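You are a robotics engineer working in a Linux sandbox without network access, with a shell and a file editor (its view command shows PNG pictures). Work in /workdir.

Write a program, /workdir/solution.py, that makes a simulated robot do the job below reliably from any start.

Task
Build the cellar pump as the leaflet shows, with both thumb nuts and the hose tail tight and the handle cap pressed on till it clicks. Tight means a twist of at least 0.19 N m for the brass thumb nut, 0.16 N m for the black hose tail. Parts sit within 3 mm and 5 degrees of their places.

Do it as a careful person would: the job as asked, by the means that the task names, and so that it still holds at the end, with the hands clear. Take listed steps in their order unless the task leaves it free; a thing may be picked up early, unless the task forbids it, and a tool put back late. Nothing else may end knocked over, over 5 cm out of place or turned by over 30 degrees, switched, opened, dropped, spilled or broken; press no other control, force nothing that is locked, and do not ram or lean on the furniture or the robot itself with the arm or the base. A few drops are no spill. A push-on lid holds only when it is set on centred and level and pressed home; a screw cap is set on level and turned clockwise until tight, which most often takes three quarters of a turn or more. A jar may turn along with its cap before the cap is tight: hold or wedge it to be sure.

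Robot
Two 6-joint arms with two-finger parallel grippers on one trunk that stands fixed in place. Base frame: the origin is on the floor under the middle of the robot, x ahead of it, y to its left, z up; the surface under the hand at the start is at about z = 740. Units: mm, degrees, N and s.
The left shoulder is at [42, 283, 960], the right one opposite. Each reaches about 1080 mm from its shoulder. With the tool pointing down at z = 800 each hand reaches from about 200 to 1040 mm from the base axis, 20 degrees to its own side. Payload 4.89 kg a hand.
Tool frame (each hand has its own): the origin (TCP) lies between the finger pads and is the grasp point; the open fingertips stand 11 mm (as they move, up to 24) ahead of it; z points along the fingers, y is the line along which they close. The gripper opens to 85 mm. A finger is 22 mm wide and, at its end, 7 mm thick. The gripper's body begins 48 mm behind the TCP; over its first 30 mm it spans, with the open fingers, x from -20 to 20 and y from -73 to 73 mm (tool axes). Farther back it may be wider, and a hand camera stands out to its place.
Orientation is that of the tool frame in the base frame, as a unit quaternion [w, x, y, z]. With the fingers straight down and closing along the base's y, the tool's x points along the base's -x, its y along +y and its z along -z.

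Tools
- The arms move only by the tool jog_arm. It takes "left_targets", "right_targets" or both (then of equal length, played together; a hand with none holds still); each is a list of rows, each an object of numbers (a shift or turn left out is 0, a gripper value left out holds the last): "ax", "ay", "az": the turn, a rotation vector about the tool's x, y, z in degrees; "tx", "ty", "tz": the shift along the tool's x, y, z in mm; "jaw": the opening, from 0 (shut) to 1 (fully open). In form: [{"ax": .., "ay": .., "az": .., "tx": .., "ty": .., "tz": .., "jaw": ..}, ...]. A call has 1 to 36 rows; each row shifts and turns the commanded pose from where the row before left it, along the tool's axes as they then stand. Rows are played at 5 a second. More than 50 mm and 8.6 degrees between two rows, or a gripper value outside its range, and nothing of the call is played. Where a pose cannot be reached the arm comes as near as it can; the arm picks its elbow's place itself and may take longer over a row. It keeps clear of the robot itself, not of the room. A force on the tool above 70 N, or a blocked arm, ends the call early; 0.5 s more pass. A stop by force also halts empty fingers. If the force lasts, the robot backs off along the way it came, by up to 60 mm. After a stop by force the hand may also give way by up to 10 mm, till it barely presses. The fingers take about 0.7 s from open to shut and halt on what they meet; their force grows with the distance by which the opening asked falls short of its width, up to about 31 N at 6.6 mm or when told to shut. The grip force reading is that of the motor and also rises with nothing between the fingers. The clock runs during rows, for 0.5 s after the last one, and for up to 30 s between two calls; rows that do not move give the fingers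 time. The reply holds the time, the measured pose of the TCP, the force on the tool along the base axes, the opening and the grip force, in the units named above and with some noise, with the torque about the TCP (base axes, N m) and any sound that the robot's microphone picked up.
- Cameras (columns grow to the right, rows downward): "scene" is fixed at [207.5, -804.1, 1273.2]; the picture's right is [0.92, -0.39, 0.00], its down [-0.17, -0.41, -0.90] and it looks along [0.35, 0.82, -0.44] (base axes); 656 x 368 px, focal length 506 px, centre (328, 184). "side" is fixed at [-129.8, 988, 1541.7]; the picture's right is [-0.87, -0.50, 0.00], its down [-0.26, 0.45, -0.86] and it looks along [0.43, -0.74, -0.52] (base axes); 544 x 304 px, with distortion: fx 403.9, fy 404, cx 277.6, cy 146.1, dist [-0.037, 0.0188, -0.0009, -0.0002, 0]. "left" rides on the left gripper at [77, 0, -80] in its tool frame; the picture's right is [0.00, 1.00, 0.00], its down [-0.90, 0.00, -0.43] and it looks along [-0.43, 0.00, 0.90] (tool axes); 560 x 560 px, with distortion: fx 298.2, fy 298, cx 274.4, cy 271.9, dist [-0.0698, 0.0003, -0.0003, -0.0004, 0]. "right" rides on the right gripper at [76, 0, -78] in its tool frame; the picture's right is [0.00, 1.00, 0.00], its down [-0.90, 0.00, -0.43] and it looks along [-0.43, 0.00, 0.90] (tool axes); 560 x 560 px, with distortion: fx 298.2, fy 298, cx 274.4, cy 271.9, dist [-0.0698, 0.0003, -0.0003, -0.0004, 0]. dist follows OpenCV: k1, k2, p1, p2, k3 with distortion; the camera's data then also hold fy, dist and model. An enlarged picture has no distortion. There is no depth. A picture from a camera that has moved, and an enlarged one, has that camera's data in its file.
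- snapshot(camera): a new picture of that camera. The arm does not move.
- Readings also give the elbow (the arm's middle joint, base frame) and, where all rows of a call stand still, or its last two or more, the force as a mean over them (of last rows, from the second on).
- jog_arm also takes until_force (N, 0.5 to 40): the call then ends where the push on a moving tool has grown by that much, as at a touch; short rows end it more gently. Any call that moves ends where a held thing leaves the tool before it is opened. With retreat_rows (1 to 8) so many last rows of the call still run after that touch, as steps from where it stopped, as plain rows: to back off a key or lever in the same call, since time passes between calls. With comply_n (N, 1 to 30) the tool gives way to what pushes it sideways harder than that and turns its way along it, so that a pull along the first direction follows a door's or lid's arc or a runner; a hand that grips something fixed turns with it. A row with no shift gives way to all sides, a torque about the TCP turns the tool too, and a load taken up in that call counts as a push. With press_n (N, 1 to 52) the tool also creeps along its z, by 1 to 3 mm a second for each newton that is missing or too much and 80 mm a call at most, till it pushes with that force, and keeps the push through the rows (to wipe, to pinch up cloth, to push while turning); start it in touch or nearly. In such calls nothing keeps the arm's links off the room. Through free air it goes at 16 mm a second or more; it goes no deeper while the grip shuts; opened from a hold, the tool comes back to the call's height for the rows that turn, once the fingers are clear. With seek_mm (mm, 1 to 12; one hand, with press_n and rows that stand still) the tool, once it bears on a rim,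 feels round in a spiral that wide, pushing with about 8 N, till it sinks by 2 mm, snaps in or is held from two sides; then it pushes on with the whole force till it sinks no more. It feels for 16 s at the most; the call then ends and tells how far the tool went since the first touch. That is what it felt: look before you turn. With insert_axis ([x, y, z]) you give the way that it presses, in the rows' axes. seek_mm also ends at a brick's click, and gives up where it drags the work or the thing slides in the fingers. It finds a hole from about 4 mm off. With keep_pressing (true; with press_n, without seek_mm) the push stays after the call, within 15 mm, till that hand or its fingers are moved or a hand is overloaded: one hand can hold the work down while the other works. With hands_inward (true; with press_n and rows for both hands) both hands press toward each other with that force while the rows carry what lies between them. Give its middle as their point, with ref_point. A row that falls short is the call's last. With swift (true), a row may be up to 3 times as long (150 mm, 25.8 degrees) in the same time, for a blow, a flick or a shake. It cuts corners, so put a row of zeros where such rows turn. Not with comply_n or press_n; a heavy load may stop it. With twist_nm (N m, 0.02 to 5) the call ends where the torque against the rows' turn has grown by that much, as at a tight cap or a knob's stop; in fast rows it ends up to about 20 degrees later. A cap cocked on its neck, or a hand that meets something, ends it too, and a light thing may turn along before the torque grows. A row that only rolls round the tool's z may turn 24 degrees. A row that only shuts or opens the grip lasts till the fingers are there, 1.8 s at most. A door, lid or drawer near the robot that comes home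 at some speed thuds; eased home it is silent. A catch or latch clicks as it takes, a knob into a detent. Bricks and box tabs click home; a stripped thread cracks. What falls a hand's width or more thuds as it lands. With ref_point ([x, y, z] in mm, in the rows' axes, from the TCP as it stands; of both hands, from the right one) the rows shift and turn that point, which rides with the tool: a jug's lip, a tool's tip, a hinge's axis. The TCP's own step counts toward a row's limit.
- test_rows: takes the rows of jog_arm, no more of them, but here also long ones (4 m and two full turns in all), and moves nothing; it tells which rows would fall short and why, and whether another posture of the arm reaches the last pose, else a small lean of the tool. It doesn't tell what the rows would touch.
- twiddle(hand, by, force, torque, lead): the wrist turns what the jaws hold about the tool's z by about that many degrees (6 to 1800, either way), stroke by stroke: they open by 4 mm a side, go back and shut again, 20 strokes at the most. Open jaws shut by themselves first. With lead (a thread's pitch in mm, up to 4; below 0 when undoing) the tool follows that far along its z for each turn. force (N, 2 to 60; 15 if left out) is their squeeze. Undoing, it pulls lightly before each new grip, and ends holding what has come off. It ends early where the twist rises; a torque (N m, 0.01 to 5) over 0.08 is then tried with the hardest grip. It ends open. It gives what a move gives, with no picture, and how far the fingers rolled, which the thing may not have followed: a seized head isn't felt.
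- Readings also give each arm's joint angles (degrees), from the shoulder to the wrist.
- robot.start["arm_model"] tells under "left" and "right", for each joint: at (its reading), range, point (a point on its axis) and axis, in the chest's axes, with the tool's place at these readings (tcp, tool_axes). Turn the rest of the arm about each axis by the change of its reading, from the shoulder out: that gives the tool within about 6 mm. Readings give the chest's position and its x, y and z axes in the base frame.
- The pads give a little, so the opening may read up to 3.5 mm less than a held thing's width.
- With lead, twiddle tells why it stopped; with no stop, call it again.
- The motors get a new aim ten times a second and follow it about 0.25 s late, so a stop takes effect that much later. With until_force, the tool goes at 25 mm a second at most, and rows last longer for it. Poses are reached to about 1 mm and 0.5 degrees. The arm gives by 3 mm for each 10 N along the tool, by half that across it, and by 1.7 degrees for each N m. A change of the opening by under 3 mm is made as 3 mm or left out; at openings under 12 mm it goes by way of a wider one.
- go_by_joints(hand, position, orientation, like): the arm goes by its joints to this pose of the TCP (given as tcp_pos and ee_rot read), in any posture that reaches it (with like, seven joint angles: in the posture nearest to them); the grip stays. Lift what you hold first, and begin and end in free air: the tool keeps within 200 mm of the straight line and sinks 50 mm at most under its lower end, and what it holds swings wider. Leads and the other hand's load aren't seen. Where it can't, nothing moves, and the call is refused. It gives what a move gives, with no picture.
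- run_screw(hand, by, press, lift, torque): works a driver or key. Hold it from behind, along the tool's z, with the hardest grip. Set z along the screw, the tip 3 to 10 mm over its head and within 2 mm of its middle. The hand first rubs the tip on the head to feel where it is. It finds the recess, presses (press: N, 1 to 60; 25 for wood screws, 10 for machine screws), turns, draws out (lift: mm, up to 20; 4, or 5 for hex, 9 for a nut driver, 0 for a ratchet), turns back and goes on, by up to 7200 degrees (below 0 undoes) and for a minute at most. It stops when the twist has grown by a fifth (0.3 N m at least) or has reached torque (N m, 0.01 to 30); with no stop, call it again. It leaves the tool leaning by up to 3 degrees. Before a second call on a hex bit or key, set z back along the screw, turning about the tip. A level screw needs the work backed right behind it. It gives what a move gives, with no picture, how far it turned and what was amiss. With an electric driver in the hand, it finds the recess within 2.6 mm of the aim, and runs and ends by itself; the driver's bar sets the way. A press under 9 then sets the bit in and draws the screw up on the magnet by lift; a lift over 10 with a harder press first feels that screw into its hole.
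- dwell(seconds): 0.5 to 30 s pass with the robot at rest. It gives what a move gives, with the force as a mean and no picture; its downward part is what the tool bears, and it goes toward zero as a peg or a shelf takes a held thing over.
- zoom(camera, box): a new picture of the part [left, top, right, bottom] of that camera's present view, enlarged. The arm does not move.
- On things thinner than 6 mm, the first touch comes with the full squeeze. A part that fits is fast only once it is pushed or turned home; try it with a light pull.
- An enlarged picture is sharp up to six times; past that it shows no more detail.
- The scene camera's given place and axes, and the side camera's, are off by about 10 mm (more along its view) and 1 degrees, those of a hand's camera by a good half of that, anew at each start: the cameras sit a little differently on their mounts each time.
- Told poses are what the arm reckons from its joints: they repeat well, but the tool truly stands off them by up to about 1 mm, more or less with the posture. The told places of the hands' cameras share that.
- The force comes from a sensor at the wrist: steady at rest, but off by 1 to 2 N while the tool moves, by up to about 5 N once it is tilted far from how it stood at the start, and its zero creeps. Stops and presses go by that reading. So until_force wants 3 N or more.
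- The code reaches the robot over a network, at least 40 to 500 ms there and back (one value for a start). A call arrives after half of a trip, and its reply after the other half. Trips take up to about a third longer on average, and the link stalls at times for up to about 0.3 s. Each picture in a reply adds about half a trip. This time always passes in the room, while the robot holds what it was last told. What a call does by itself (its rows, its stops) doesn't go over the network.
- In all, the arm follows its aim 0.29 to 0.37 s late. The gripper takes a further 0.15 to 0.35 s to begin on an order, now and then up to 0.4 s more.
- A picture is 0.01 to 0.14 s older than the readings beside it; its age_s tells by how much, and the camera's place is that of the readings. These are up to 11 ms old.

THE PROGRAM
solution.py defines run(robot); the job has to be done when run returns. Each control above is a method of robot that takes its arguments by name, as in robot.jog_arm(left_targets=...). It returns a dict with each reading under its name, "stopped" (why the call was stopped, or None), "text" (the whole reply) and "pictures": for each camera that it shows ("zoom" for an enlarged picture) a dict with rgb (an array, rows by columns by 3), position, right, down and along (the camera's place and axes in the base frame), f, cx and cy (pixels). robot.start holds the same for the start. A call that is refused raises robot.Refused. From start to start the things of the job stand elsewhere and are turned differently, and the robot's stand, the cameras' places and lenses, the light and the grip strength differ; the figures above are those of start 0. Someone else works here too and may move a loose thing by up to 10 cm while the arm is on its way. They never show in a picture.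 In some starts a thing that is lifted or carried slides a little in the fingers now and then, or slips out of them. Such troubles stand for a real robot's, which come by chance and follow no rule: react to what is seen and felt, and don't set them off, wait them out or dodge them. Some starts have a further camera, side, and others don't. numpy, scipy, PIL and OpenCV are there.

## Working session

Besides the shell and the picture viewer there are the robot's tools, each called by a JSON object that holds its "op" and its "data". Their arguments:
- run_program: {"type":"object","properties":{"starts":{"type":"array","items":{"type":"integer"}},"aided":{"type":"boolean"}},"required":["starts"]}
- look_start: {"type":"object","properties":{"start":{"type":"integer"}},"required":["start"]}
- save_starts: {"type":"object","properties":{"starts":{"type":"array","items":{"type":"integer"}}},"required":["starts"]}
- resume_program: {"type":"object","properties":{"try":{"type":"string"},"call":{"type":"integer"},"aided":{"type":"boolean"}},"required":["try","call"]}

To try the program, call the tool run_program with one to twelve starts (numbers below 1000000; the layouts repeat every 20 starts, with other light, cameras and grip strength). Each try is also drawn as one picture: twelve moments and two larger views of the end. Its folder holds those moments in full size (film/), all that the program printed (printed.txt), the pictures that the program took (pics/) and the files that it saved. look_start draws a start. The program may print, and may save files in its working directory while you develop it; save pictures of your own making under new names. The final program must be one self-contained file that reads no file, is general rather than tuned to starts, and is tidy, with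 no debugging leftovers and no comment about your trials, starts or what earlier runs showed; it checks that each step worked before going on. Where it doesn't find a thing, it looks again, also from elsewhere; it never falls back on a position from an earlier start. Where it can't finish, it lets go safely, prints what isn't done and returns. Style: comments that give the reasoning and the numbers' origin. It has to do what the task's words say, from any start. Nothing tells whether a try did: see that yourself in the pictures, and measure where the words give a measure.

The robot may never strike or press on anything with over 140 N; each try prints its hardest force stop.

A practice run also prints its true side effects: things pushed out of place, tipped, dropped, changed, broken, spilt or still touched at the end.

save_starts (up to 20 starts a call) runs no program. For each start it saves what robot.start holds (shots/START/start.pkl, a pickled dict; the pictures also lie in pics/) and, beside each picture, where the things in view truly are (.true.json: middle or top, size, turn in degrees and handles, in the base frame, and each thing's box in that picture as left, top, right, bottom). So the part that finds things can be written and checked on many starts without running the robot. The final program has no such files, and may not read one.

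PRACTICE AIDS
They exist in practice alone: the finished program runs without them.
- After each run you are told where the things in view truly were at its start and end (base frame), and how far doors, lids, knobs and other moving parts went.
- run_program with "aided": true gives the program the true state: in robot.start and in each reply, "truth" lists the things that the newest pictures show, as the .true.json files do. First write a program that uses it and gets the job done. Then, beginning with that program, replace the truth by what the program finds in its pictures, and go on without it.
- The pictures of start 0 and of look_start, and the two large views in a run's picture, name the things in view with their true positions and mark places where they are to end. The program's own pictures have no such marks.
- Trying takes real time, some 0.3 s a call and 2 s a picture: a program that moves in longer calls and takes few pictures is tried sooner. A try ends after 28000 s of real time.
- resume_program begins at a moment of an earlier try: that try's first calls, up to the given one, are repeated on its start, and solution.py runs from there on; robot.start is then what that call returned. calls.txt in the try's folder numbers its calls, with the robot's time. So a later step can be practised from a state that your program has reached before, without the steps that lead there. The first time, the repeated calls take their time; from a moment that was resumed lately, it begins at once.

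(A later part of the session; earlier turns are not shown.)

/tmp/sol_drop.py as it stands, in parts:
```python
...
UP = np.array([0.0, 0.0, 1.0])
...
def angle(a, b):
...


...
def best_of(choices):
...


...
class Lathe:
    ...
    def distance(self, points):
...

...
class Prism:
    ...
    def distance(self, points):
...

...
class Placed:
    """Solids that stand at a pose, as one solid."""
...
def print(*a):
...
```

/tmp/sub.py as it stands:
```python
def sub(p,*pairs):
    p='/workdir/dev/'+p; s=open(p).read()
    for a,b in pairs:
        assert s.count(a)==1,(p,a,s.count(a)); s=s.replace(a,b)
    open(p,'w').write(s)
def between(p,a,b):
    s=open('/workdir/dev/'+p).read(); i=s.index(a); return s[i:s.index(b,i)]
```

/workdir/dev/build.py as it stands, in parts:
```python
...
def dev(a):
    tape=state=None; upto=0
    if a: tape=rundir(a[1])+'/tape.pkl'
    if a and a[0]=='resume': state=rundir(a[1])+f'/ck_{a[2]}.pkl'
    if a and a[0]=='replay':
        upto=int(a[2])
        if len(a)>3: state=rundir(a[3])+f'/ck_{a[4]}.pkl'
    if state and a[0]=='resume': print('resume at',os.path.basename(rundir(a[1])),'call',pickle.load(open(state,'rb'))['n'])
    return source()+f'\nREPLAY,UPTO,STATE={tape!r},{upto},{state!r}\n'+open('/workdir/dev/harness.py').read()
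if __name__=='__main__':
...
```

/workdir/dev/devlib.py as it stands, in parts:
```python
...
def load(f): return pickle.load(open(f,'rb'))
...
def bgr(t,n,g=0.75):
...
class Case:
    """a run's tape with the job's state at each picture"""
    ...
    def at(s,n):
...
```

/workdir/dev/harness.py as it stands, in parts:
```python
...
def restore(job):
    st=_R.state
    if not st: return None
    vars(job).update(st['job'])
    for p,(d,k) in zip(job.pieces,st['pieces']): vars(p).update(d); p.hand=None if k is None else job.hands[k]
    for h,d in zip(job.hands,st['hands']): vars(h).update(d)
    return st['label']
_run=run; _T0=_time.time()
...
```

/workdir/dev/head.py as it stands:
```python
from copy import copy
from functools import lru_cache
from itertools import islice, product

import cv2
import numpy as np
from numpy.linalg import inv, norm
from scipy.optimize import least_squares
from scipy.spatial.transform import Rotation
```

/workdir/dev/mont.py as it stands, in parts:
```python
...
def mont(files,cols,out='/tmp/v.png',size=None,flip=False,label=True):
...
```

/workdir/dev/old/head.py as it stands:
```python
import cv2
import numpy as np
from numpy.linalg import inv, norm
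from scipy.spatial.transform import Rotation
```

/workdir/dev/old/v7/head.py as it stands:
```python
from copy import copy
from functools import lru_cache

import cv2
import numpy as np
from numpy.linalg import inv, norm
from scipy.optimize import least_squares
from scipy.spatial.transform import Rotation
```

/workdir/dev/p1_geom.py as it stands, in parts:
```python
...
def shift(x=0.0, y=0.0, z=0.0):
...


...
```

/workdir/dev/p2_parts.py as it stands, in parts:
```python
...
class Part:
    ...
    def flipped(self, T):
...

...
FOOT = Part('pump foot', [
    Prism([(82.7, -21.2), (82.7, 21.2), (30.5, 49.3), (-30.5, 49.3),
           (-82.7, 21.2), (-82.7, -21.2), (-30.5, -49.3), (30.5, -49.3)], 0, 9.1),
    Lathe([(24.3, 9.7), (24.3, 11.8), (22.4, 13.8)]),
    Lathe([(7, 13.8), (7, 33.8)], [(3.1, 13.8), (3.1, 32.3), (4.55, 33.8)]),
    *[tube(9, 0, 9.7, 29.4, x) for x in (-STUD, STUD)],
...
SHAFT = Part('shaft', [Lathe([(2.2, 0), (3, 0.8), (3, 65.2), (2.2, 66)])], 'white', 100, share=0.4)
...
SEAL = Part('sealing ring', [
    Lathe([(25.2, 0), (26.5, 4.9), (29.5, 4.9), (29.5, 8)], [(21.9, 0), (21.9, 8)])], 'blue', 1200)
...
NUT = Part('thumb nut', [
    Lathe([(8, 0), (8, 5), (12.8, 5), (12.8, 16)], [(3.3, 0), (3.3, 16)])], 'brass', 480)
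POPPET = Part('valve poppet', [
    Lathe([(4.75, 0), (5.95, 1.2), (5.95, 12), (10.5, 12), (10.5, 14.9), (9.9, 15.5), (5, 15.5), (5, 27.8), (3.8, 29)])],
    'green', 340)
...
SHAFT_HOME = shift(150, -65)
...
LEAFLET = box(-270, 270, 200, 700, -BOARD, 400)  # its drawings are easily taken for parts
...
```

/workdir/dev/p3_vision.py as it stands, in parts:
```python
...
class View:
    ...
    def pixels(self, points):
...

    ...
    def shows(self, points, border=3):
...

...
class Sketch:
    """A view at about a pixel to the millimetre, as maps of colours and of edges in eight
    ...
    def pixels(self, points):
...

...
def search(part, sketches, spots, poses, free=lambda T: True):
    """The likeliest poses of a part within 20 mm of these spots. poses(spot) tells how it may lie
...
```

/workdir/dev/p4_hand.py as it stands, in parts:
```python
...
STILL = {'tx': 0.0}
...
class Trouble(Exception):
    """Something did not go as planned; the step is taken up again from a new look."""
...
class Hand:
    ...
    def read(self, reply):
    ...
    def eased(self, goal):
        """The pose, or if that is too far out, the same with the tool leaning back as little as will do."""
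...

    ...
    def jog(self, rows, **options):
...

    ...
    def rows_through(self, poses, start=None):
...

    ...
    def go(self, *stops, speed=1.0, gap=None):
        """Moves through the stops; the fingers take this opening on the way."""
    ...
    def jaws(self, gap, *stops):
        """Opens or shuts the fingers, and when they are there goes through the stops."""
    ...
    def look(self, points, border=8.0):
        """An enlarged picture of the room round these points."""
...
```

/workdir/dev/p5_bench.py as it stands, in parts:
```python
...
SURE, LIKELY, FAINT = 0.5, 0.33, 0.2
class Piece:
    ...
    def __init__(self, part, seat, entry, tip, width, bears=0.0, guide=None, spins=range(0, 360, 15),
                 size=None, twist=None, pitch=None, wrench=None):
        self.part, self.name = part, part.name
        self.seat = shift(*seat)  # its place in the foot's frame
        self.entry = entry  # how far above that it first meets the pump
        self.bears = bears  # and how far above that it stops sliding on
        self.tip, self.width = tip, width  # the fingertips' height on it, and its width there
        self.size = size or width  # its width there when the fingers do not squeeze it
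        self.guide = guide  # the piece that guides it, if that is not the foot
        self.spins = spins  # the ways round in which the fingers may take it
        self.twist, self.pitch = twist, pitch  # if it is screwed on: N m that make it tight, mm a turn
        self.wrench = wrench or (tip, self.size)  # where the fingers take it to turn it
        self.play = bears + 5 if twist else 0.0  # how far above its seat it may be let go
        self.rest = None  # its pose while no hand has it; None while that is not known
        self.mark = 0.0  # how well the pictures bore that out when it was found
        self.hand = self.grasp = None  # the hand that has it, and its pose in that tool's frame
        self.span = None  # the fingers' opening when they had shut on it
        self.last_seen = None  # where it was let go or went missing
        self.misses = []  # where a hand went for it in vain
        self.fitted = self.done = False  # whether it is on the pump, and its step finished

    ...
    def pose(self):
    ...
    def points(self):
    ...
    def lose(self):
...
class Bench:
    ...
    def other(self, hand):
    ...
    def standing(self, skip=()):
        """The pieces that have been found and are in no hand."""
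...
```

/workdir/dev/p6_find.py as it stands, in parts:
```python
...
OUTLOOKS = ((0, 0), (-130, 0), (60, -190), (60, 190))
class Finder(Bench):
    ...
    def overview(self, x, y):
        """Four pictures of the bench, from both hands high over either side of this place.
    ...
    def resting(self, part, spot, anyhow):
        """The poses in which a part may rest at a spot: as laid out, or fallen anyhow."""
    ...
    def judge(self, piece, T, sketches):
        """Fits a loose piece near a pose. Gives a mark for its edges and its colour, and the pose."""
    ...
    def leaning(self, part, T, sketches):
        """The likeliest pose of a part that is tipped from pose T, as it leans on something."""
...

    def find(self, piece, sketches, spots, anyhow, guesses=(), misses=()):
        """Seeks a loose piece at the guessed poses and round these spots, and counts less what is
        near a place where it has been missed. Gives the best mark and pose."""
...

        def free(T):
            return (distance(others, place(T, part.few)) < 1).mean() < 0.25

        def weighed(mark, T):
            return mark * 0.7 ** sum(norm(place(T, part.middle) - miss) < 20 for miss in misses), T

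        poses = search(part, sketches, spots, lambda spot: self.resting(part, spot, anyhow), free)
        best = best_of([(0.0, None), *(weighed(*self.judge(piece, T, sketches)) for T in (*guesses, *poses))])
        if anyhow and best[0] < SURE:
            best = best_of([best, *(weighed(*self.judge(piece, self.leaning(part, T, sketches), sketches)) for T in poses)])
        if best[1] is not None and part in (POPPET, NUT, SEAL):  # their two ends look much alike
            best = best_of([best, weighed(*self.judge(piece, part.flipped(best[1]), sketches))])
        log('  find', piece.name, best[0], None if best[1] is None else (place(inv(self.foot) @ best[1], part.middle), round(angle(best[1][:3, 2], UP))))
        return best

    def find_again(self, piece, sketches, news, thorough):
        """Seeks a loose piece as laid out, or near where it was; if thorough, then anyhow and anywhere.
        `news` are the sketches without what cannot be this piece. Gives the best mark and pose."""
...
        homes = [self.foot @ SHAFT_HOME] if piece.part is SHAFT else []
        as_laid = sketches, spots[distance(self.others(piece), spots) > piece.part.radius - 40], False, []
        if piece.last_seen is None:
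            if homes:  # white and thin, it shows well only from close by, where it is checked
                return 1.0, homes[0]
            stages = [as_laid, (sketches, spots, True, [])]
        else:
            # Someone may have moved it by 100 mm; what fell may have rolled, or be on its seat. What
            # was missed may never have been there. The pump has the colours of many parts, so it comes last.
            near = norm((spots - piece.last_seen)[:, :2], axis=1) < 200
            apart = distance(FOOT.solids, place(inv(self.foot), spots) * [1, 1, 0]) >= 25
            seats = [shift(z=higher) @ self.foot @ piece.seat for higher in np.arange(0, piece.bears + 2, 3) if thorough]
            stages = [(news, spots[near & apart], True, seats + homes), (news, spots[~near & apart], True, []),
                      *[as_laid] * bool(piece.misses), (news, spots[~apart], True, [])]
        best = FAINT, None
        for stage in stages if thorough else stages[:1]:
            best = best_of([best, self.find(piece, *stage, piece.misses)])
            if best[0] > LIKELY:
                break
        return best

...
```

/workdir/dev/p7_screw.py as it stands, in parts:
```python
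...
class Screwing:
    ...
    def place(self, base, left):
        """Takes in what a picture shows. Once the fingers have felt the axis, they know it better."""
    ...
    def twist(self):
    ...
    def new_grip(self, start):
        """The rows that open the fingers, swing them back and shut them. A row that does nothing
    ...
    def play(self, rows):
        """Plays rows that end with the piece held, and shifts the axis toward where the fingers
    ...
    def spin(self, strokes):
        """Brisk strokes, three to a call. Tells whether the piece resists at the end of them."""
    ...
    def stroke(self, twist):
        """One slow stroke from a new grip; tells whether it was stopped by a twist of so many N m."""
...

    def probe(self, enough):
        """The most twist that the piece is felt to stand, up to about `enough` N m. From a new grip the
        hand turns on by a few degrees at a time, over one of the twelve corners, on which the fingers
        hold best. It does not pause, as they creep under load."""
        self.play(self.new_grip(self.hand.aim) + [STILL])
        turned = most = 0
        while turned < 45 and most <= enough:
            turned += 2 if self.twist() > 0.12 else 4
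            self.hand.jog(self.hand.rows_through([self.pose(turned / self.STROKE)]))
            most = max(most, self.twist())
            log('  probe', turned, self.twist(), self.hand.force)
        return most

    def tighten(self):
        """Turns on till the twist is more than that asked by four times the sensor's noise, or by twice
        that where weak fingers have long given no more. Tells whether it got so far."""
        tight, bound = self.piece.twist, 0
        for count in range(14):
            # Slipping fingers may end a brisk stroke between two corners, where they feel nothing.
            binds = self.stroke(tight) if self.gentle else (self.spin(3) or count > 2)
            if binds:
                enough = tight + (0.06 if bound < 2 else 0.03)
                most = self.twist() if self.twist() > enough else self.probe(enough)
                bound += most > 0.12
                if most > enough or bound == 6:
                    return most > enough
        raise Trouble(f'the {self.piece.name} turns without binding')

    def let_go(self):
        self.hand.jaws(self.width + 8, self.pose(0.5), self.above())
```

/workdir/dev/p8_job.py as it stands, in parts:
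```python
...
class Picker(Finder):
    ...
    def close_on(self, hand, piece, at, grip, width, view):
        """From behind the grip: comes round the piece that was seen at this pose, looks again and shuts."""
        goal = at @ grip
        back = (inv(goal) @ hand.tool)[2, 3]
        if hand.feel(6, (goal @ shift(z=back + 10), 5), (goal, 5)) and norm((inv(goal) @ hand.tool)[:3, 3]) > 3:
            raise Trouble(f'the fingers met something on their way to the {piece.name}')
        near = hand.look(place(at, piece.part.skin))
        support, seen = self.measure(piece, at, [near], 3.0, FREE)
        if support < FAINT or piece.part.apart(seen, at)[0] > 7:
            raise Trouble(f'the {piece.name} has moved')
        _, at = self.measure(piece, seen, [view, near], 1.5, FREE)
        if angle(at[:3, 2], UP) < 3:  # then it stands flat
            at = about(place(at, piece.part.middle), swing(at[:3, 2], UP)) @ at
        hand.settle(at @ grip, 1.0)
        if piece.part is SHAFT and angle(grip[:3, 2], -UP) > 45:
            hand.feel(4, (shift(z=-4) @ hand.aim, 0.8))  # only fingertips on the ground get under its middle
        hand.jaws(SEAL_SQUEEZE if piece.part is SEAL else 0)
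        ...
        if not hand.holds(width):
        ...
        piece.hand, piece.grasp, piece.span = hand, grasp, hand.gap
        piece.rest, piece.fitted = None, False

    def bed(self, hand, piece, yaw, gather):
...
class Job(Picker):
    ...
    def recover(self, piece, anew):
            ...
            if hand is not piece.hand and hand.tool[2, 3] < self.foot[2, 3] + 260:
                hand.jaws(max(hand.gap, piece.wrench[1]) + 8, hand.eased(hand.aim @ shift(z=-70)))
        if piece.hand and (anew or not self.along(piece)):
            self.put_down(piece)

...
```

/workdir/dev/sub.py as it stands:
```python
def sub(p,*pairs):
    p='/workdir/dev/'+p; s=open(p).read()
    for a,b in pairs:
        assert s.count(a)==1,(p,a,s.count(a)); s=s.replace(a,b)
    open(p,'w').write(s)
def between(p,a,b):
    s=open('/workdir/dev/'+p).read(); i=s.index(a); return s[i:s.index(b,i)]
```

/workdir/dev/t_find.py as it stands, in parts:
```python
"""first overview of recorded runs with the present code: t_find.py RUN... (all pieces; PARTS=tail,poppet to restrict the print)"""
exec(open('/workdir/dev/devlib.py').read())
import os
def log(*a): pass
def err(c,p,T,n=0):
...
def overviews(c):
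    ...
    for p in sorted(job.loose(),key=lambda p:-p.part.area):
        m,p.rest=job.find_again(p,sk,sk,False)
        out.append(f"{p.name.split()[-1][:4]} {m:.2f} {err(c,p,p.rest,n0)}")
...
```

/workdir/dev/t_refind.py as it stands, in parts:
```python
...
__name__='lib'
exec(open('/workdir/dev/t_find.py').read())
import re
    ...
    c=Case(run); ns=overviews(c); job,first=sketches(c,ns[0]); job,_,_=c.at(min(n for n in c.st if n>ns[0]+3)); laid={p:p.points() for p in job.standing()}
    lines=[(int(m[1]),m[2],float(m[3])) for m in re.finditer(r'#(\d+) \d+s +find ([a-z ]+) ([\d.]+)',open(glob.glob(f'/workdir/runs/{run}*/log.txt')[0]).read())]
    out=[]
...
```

View /tmp/v.png

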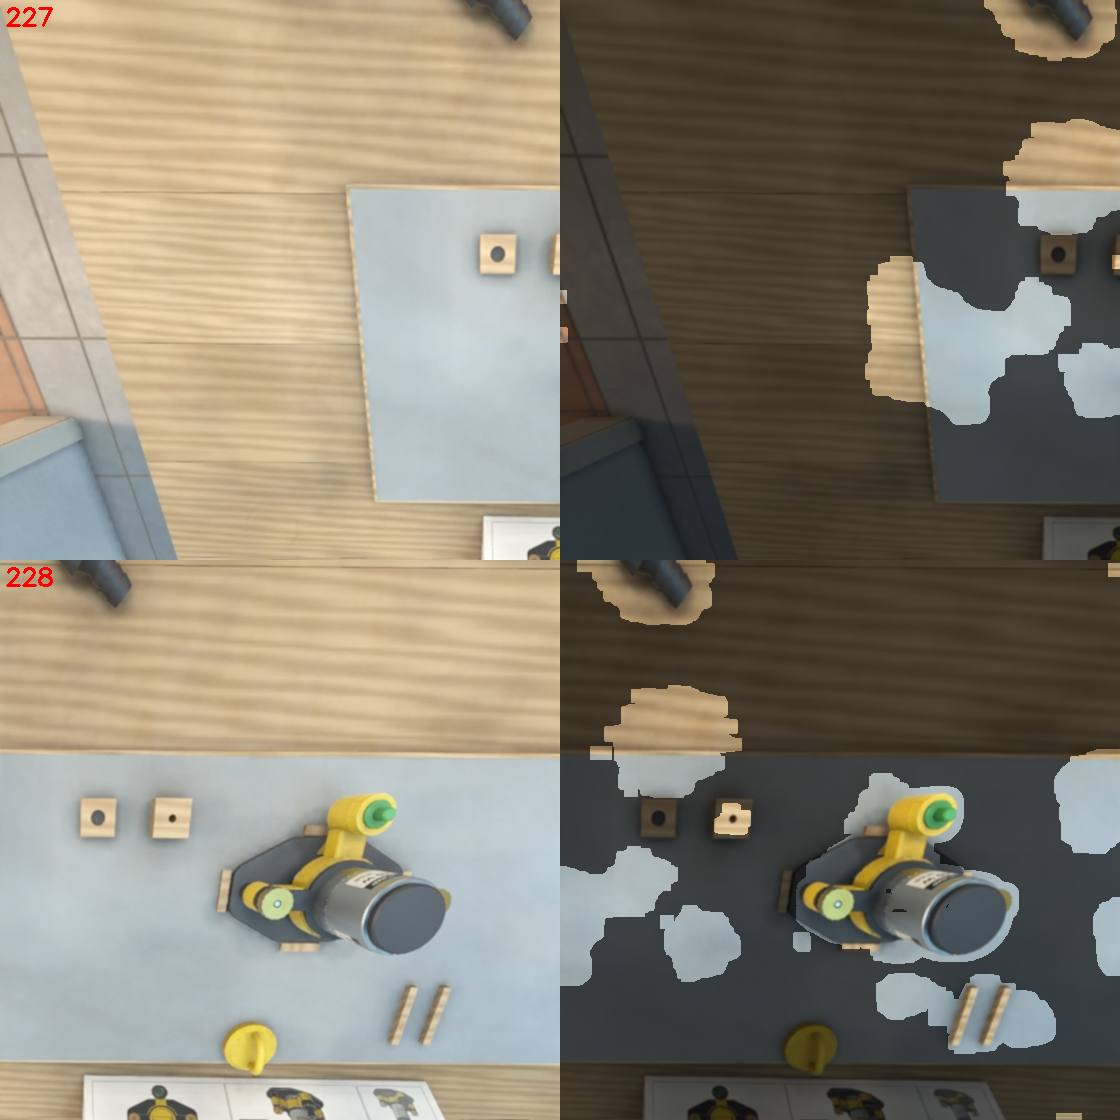

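```bash
cd /workdir; cat > /tmp/e.py <<'EOF'
exec(open('/workdir/dev/sub.py').read())
sub('p6_find.py',
(between('p6_find.py','    def find(self','    def find_again('),
'''    def find(self, piece, sketches, spots, anyhow, guesses=(), misses=()):
        """Seeks a loose piece at the guessed poses and round these spots, and counts less what is
        near a place where it has been missed. Gives the best mark and pose."""
        part, others = piece.part, self.others(piece) + [Placed([LEAFLET], self.foot)]

        def free(T, within=-1.0, share=0.25):
            return (distance(others, place(T, part.few)) < -within).mean() < share

        def weighed(T, guessed=False):
            mark, T = self.judge(piece, T, sketches)
            # Once it is fitted, it cannot reach into another thing by more than the fit's error.
            mark *= guessed or free(T, 3.0, 0.08)
            return mark * 0.7 ** sum(norm(place(T, part.middle) - miss) < 20 for miss in misses), T

        poses = search(part, sketches, spots, lambda spot: self.resting(part, spot, anyhow), free)
        best = best_of([(0.0, None), *(weighed(T, True) for T in guesses), *map(weighed, poses)])
        if anyhow and best[0] < SURE:
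            best = best_of([best, *(weighed(self.leaning(part, T, sketches)) for T in poses[:5])])
        if best[1] is not None and part in (POPPET, NUT, SEAL):  # their two ends look much alike
            best = best_of([best, weighed(part.flipped(best[1]))])
        log('  find', piece.name, best[0], None if best[1] is None else (place(inv(self.foot) @ best[1], part.middle), round(angle(best[1][:3, 2], UP))))
        return best

'''))
EOF
python3 /tmp/e.py; cat > /tmp/t6.py <<'EOF'
# penetration of true and false close-look fits
import sys; runs=sys.argv[1:]
__name__='lib'
exec(open('/workdir/dev/t_find.py').read())
import re
for run in runs:
    c=Case(run); ns=overviews(c)
    lines=[(int(m[1]),m[2],float(m[3])) for m in re.finditer(r'#(\d+) \d+s +find ([a-z ]+) ([\d.]+)',open(glob.glob(f'/workdir/runs/{run}*/log.txt')[0]).read())]
    out=[]
    for n in sorted({n for n,_,_ in lines}):
        if n-3 in ns: continue
        name=[x for k,x,_ in lines if k==n]; old=[m for k,_,m in lines if k==n]
        job,hand,v=c.at(n); ps=[p for p in job.pieces if p.name==name[0] and p.rest is not None and not p.fitted]
        p=min(ps,key=lambda p:norm(v.pixels(place(p.rest,p.part.middle))-v.size/2))
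        if p.last_seen is None: continue
        mid=place(p.rest,p.part.middle)
        if norm(place(inv(job.foot),mid)[:2])>130: continue
        m,T=job.find(p,[Sketch(v,hand)],[mid],True,[p.rest])
        d=distance(job.others(p),place(T,p.part.few))
        out.append(f"  {n} {p.name} {m:.2f} {err(c,p,T,n)} (was {old[0]:.2f}) pen {(d<-3).mean():.2f} {(d<1).mean():.2f} {place(inv(job.foot)@T,p.part.middle).round()}\n")
    print(run,'\n',*out,flush=True)
EOF
(python3 /tmp/t6.py 026_start57 023_start36 022_start6 > /tmp/f1.txt 2>&1 & python3 /tmp/t6.py 022_start7 022_start8 022_start9 > /tmp/f2.txt 2>&1; wait); cat /tmp/f1.txt /tmp/f2.txt
```

```text
026_start57 
   233 hose tail 0.45 e287!!! (was 0.53) pen 0.02 0.18 [-41.  -1.  77.]
   235 hose tail 0.21 e283!!! (was 0.21) pen 0.02 0.02 [-47. -27.  79.]
   244 hose tail 0.38 e215!!! (was 0.38) pen 0.00 0.12 [49. -2. 79.]
   246 hose tail 0.21 e222!!! (was 0.22) pen 0.05 0.23 [41.  0. 76.]
   255 hose tail 0.16 e211!!! (was 0.53) pen 0.00 0.09 [50. -7. 78.]
   257 hose tail 0.27 e225!!! (was 0.27) pen 0.04 0.26 [47. 22. 50.]
   266 hose tail 0.47 e214!!! (was 0.47) pen 0.04 0.11 [47. -6. 79.]
   268 hose tail 0.16 e190!!! (was 0.26) pen 0.04 0.35 [ 56. -17.  30.]
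   276 hose tail 0.46 e288!!! (was 0.22) pen 0.02 0.18 [-41.  -1.  77.]

023_start36 
   279 hose tail 0.44 e390!!! (was 0.55) pen 0.00 0.11 [-41.  -1.  77.]
   282 hose tail 0.20 e398!!! (was 0.20) pen 0.04 0.09 [-47.  26.  79.]
   304 hose tail 0.45 e307!!! (was 0.17) pen 0.00 0.11 [43. -0. 77.]
   313 hose tail 0.37 e397!!! (was 0.54) pen 0.00 0.11 [-48.  -3.  78.]
   316 hose tail 0.19 e397!!! (was 0.19) pen 0.04 0.09 [-46.  26.  79.]
   325 hose tail 0.37 e301!!! (was 0.17) pen 0.00 0.12 [49. -3. 78.]

022_start6 

022_start7 
   72 strainer ring 0.77 e1 (was 0.77) pen 0.00 0.00 [-123.   -1.    8.]
   129 shaft 0.46 e147!!! (was 0.46) pen 0.22 0.54 [  3. -80.  32.]
   131 shaft 0.13 e137!!! (was 0.09) pen 0.00 0.00 [ 18. -85.   3.]
   173 impeller 0.24 e3 (was 0.61) pen 0.00 0.00 [38. 91. 31.]
   176 impeller 0.70 e1 (was 0.70) pen 0.00 0.02 [40. 91. 28.]
   262 thumb nut 0.68 e1 (was 0.68) pen 0.00 0.00 [-61. 101.   7.]
   293 thumb nut 0.68 e1 (was 0.68) pen 0.00 0.00 [ 3. 84.  6.]

022_start8 
   286 thumb nut 0.48 e0 (was 0.48) pen 0.00 0.00 [-46.  92.   8.]
   288 thumb nut 0.59 e1 (was 0.59) pen 0.00 0.00 [-47.  92.   7.]
   323 thumb nut 0.61 e1 (was 0.61) pen 0.00 0.00 [14. 88.  7.]

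022_start9 
   200 impeller 0.14 e37!!! (was 0.58) pen 0.00 0.00 [-4. 26. 90.]
   203 impeller 0.58 e1 (was 0.58) pen 0.00 0.03 [ 8. 17. 56.]
   356 thumb nut 0.68 e1 (was 0.68) pen 0.00 0.00 [-111.   60.    7.]
   386 thumb nut 0.75 e1 (was 0.75) pen 0.00 0.00 [-10.  90.  13.]
```

```bash
cd /workdir; cat > /tmp/e.py <<'EOF'
exec(open('/workdir/dev/sub.py').read())
s=open('/workdir/dev/p6_find.py').read()
s=s[:s.index('    def find(self')]+'''    def find(self, piece, sketches, spots, anyhow, guesses=(), misses=()):
        """Seeks a loose piece at the guessed poses and round these spots, and counts less what is
        near a place where it has been missed. Gives the best mark and pose."""
        part, others = piece.part, self.others(piece) + [Placed([LEAFLET], self.foot)]

        def free(T):
            return (distance(others, place(T, part.few)) < 1).mean() < 0.25

        def weighed(T):
            mark, T = self.judge(piece, T, sketches)
            return mark * 0.7 ** sum(norm(place(T, part.middle) - miss) < 20 for miss in misses), T

        poses = search(part, sketches, spots, lambda spot: self.resting(part, spot, anyhow), free)
        best = best_of([(0.0, None), *map(weighed, (*guesses, *poses))])
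        if anyhow and best[0] < SURE:
            best = best_of([best, *(weighed(self.leaning(part, T, sketches)) for T in poses[:6])])
        if best[1] is not None and part in (POPPET, NUT, SEAL):  # their two ends look much alike
            best = best_of([best, weighed(part.flipped(best[1]))])
        log('  find', piece.name, best[0], None if best[1] is None else (place(inv(self.foot) @ best[1], part.middle), round(angle(best[1][:3, 2], UP))))
        return best

    def find_again(self, piece, sketches, news, effort):
        """Seeks a loose piece as laid out, or near where it was; with an effort of 1 then anyhow and
        anywhere else, and with 2 even on the pump, which has the colours of many parts. `news` are
        the sketches without what cannot be this piece. Gives the best mark and pose."""
        spots = place(self.foot, [(x, y, 15) for x in range(-520, 521, 40) for y in range(-400, 201, 40)])
        homes = [self.foot @ SHAFT_HOME] if piece.part is SHAFT else []
        as_laid = sketches, spots[distance(self.others(piece), spots) > piece.part.radius - 40], False, []
        if piece.last_seen is None:
            if homes:  # white and thin, it shows well only from close by, where it is checked
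                return 1.0, homes[0]
            stages = [as_laid, (sketches, spots, True, [])]
        else:
            # Someone may have moved it by 100 mm; what fell may have rolled, or be on its seat.
            # What was missed may never have been there.
            near = norm((spots - piece.last_seen)[:, :2], axis=1) < 200
            apart = distance(FOOT.solids, place(inv(self.foot), spots) * [1, 1, 0]) >= 25
            seats = [shift(z=higher) @ self.foot @ piece.seat for higher in np.arange(0, piece.bears + 2, 3) if piece.carried]
            stages = [(news, spots[near & apart], True, seats + homes), (news, spots[~near & apart], True, [])]
            stages += [as_laid] * bool(piece.misses) + [(news, spots[~apart], True, [])] * (piece.carried and effort > 1)
        best = FAINT, None
        for stage in stages if effort else stages[:1]:
            best = best_of([best, self.find(piece, *stage, piece.misses)])
            if best[0] > LIKELY:
                break
        return best

    def look_round(self, wanted):
        """Looks the bench over till the wanted piece is found; a faint match counts only after a look
        from elsewhere. The others are checked too, the large ones first, as they hide and resemble
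        small ones. What has gone missing is sought where the bench has changed since the first look."""
        best = FAINT, None
        for count, (dx, dy) in enumerate(OUTLOOKS):
            sketches = self.overview(self.foot[0, 3] + 15 + dx, self.foot[1, 3] + dy)
            loose = sorted(self.loose(), key=lambda piece: -piece.part.area)
            for piece in loose:
                if (piece.rest is not None and piece.part is not SHAFT
                        and any(sketch.view.shows(piece.points()).all() for sketch in sketches)
                        and self.judge(piece, piece.rest, sketches)[0] < FAINT):
                    piece.lose()
            for piece in (piece for piece in loose if piece.rest is None):
                news = sketches
                if piece in self.laid_out and not count:
                    own = [points for other, points in self.laid_out.items() if other.part is piece.part]
                    news = [sketch.news(before, own) for sketch, before in zip(sketches, self.first_look)]
                piece.mark, piece.rest = self.find_again(piece, sketches, news, 1 + count if piece is wanted else 0)
            if not self.first_look:
                self.first_look, self.laid_out = sketches, {piece: piece.points() for piece in self.standing()}
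            best = best_of([best, (wanted.mark, wanted.rest)])
            if best[0] > (FAINT if count else LIKELY):
                wanted.mark, wanted.rest = best
                return
            wanted.rest = None
        raise Trouble(f'the {wanted.name} was not found')
'''
open('/workdir/dev/p6_find.py','w').write(s)
sub('p5_bench.py',("        self.span = None  # the fingers' opening when they had shut on it\n","        self.span = None  # the fingers' opening when they had shut on it\n        self.carried = False  # whether a hand has had it\n"))
sub('p8_job.py',("        piece.rest, piece.fitted = None, False\n","        piece.rest, piece.fitted, piece.carried = None, False, True\n"),
("                hand.jaws(max(hand.gap, piece.wrench[1]) + 8, hand.eased(hand.aim @ shift(z=-70)))\n",
 "                hand.jaws(max(hand.gap, piece.wrench[1]) + 8)\n                hand.go(hand.eased(hand.aim @ shift(z=-70)), speed=0.4)\n"))
sub('harness.py',("'span',","'span','carried',"))
sub('devlib.py',("vars(p).update(d); p.hand=None if k is None else job.hands[k]\n        for h,d in zip(job.hands,st['hands']): vars(h).update(d)\n        hand=","vars(p).update(d); p.hand=None if k is None else job.hands[k]; p.carried=p.span is not None\n        for h,d in zip(job.hands,st['hands']): vars(h).update(d)\n        hand="))
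EOF
python3 /tmp/e.py; grep -n "def best_of" -A6 dev/p1_geom.py; for r in 54 55 57 58; do echo == $r; grep -E "spun|probe|stroke|closed 2[56]|checkpoint (6|7|8|10)" runs/026_start$r/log.txt | awk '/checkpoint 6/{p=1} p' | sed -E 's/\[[^]]*\]//g; s/^#[0-9]+ //' | awk '{ if ($2=="probe") printf "p%s:%s ",$3,$4; else if ($2=="spun") printf "S%s ",$3; else if ($2=="stroke") printf "k%s:%s ",$5,$7; else print $0}'; done
```

```text
62:def best_of(choices):
63-    return best_first(choices)[0]
64-
65-
66-# ------------------------------------------------------------------ shapes
67-
68-
== 54
433s #### checkpoint 6 cpu 86.01 real 788
448s   closed 25.5 34.5  
S0.01 S0.03 S0.02 S0.01 S0.03 S0.0 S0.01 S0.04 S0.01 S0.13 p4:0.13 p6:0.12 p8:0.12 p10:0.15 p12:0.14 p14:0.17 p16:0.16 p18:0.17 p20:0.22 p22:0.19 p24:0.19 p26:0.18 p28:0.22 p30:0.19 p32:0.17 p34:0.2 p36:0.27 580s #### checkpoint 7 cpu 92.46 real 1217
S0.15 S0.12 p4:0.23 p6:0.16 p8:0.19 p10:0.31 620s #### checkpoint 6 cpu 94.79 real 1316
S-0.02 S-0.02 S0.0 S0.0 k76.99:-0.01 k76.88:-0.01 k77.25:0.02 k17.0:-0.25 p4:0.22 p6:0.23 794s #### checkpoint 10 cpu 115.28 real 1805
== 55
423s #### checkpoint 6 cpu 77.68 real 773
438s   closed 25.7 41.7  
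S0.01 S0.03 S0.02 S0.01 S0.02 S0.03 S0.01 S0.0 S0.0 S0.01 S0.21 p4:0.14 p6:0.07 p10:0.18 p12:0.21 p14:0.22 p16:0.2 p18:0.23 p20:0.25 p22:0.31 564s #### checkpoint 7 cpu 85.14 real 1167
S0.26 588s #### checkpoint 6 cpu 86.67 real 1213
S0.04 S0.03 S0.03 S-0.01 k77.05:0.04 k76.94:0.04 k77.05:0.03 k76.94:0.09 k11.58:-0.2 p4:0.23 758s #### checkpoint 10 cpu 105.86 real 1712
== 57
376s #### checkpoint 6 cpu 75.66 real 665
388s   closed 25.5 37.7  
S0.01 S0.0 S-0.02 S-0.02 S-0.02 S-0.03 S-0.01 S-0.04 S-0.02 S-0.01 S0.1 p4:0.27 510s #### checkpoint 7 cpu 83.33 real 1008
S0.22 S0.35 543s #### checkpoint 6 cpu 85.59 real 1077
S0.03 S0.04 S0.02 S-0.01 k77.19:0.01 k76.94:0.01 k71.17:-0.15 p4:0.25 1024s #### checkpoint 10 cpu 386.43 real 1955
== 58
436s #### checkpoint 6 cpu 81.6 real 772
452s   closed 25.7 32.8  
481s   closed 25.2 33.0  
S-0.01 S0.01 S0.03 S0.01 S-0.01 S0.01 S-0.01 S0.01 S0.01 S-0.01 S0.1 p4:0.29 609s #### checkpoint 7 cpu 95.68 real 1175
S0.13 p4:0.0 p8:0.15 p10:0.14 p12:0.13 p14:0.13 p16:0.1 p20:0.21 p22:0.19 p24:0.13 p26:0.2 p28:0.18 p30:0.19 p32:0.2 p34:0.19 p36:0.2 p38:0.19 p40:0.17 p42:0.18 p44:0.16 p46:0.13 S0.23 p4:-0.04 p8:0.17 p10:0.21 p12:0.15 p14:0.24 p16:0.28 682s #### checkpoint 6 cpu 97.43 real 1424
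S-0.0 S0.04 S0.02 S0.03 k77.1:0.03 k76.99:-0.0 k76.99:-0.0 k26.86:-0.22 p4:0.21 p6:0.25 851s #### checkpoint 10 cpu 115.31 real 1852
```

```bash
cd /workdir; cat > /tmp/e.py <<'EOF'
exec(open('/workdir/dev/sub.py').read())
sub('p7_screw.py',
(between('p7_screw.py','    def probe(','    def let_go('),
'''    def probe(self, enough):
        """The most twist that the piece is felt to stand, as a mean of two readings, up to about `enough`
        N m. From a new grip the hand turns on by a few degrees at a time, over one of the twelve
        corners, on which the fingers hold best. It does not pause, as they creep under load."""
        self.play(self.new_grip(self.hand.aim) + [STILL])
        turned = most = 0
        while turned < 45 and most <= enough:
            before = self.twist()
            turned += 2 if before > 0.12 else 4
            self.hand.jog(self.hand.rows_through([self.pose(turned / self.STROKE)]))
            most = max(most, (before + self.twist()) / 2)
            log('  probe', turned, self.twist(), self.hand.force)
        return most

    def tighten(self):
        """Turns on till the twist is more than that asked by four times the sensor's noise, or just
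        clear of it where weak fingers have long given no more. Tells whether it got so far."""
        tight, bound = self.piece.twist, 0
        for count in range(14):
            # Slipping fingers may end a brisk stroke between two corners, where they feel nothing.
            binds = self.stroke(tight) if self.gentle else (self.spin(3) or count > 2)
            if binds:
                enough = tight + (0.06 if bound < 2 else 0.025)
                most = self.twist() if self.twist() > tight + 0.06 else self.probe(enough)
                bound += most > 0.12
                if most > enough or bound == 6:
                    return most > enough
        raise Trouble(f'the {self.piece.name} turns without binding')

'''))
EOF
python3 /tmp/e.py; sed -i 's/job.find_again(p,sk,sk,False)/job.find_again(p,sk,sk,0)/' dev/t_find.py; cd dev; (python3 mock.py 3,8 drop=nut > /tmp/m1.txt 2>&1 & python3 mock.py 9,17 move=tail > /tmp/m2.txt 2>&1; wait); cat /tmp/m1.txt /tmp/m2.txt | cut -c1-230; cd ..; python3 dev/build.py; grep -E "PRINT" runs/026_start58/log.txt; grep -A22 "left the tool" runs/026_start58/log.txt | grep -v measure | cut -c1-200 | head -20
```

```text
== layout 3
With the thumb nut: an arm was stopped: left the tool.
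The pump is built.
   t 704 [34, 27, 28, 27, 26, 25, 123, 155, 25, 23, 117, 25] calls 186 cpu 26 {'grip': (1.9, 195), 'bones/10': (30.3, 152), 'gripF': (16.9, 535), 'load': (23.0, 594), 'hands': (11.5, 584)} [0.0, 0.0, 0.0, 0.0, 0.0, 0.0, -0.0, 0.0,
== layout 8
The pump is built.
   t 674 [34, 27, 28, 27, 26, 25, 121, 131, 25, 22, 115, 27] calls 176 cpu 24 {'grip': (1.8, 193), 'bones/10': (30.8, 151), 'gripF': (12.4, 362), 'load': (23.5, 562), 'hands': (10.3, 550)} [0.0, 0.0, 0.0, 0.0, 0.0, 0.0, 0.0, 0.0, 
== layout 9
With the hose tail: the hose tail is not where it was.
The pump is built.
   t 672 [34, 27, 28, 26, 26, 25, 123, 131, 30, 23, 109, 23] calls 174 cpu 25 {'grip': (2.0, 193), 'bones/10': (30.6, 152), 'gripF': (14.8, 244), 'load': (20.7, 564), 'hands': (72.7, 151)} [0.0, 0.0, 0.0, 0.0, 0.0, 0.0, -0.0, 0.0,
== layout 17
With the hose tail: the hose tail is not where it was.
The pump is built.
   t 673 [34, 27, 28, 27, 26, 25, 127, 132, 25, 23, 107, 24] calls 174 cpu 24 {'grip': (1.9, 194), 'bones/10': (30.4, 152), 'gripF': (13.3, 97), 'load': (20.3, 564), 'hands': (72.5, 152)} [0.0, 0.0, 0.0, 0.0, 0.0, 0.0, -0.0, 0.0, 
2092 lines
#172 455s PRINT With the thumb nut: an arm was stopped: stopped in row 8 (left hand): the held thing left the tool; the commanded pose is now the measured one.
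#335 889s PRINT The pump is built.
#335 889s PRINT sim 889 cpu 118 calls 335
#178 461s   find thumb nut 0.65 (array([-210.21,  185.88,    7.47]), 0)
#178 461s   grip left [846.36 315.05 782.71  -0.01   0.03  -0.05] merit 14.64
```

View /workdir/runs/026_start55/film.png

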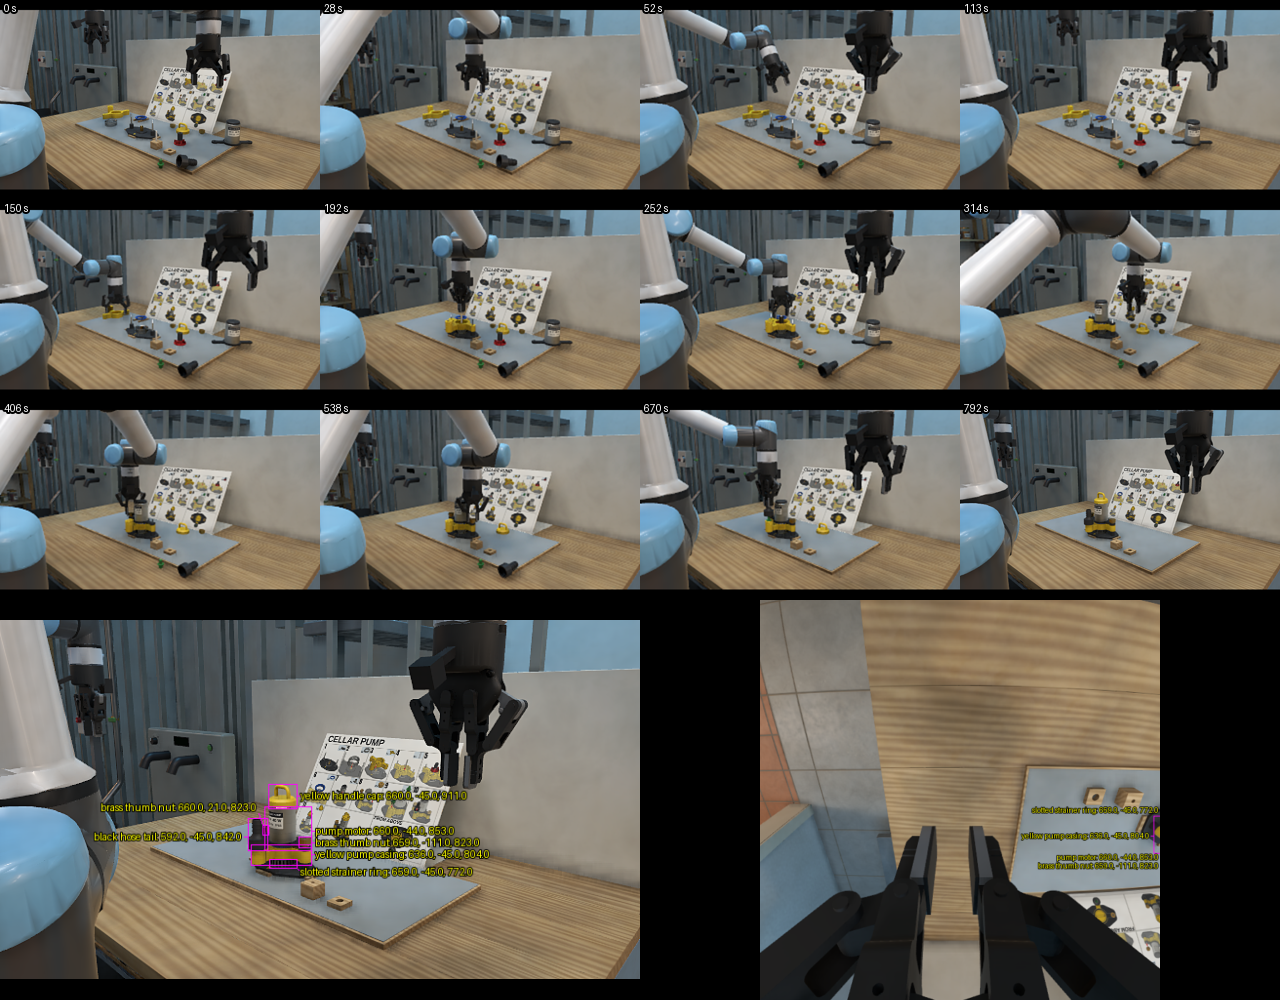

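```bash
cd /workdir; ls runs/026_start54/film | tail -4; python3 - <<'EOF'
exec(open('/workdir/dev/devlib.py').read())
ims=[]
for run in ('026_start54','026_start55','026_start57','026_start58'):
    c=Case(run); ns=sorted(c.st)
    # pictures taken while the tail is screwed on show the outlet's side of the motor
    ks=[n for n in ns if c.st[n]['pieces'][9][0]['fitted'] and not c.st[n]['pieces'][10][0]['fitted']]
    ims.append(bgr(c.t,ks[1]))
mont(ims,4,size=450)
EOF
```

```text
08_428s.png
09_538s.png
10_701s.png
11_830s.png
```

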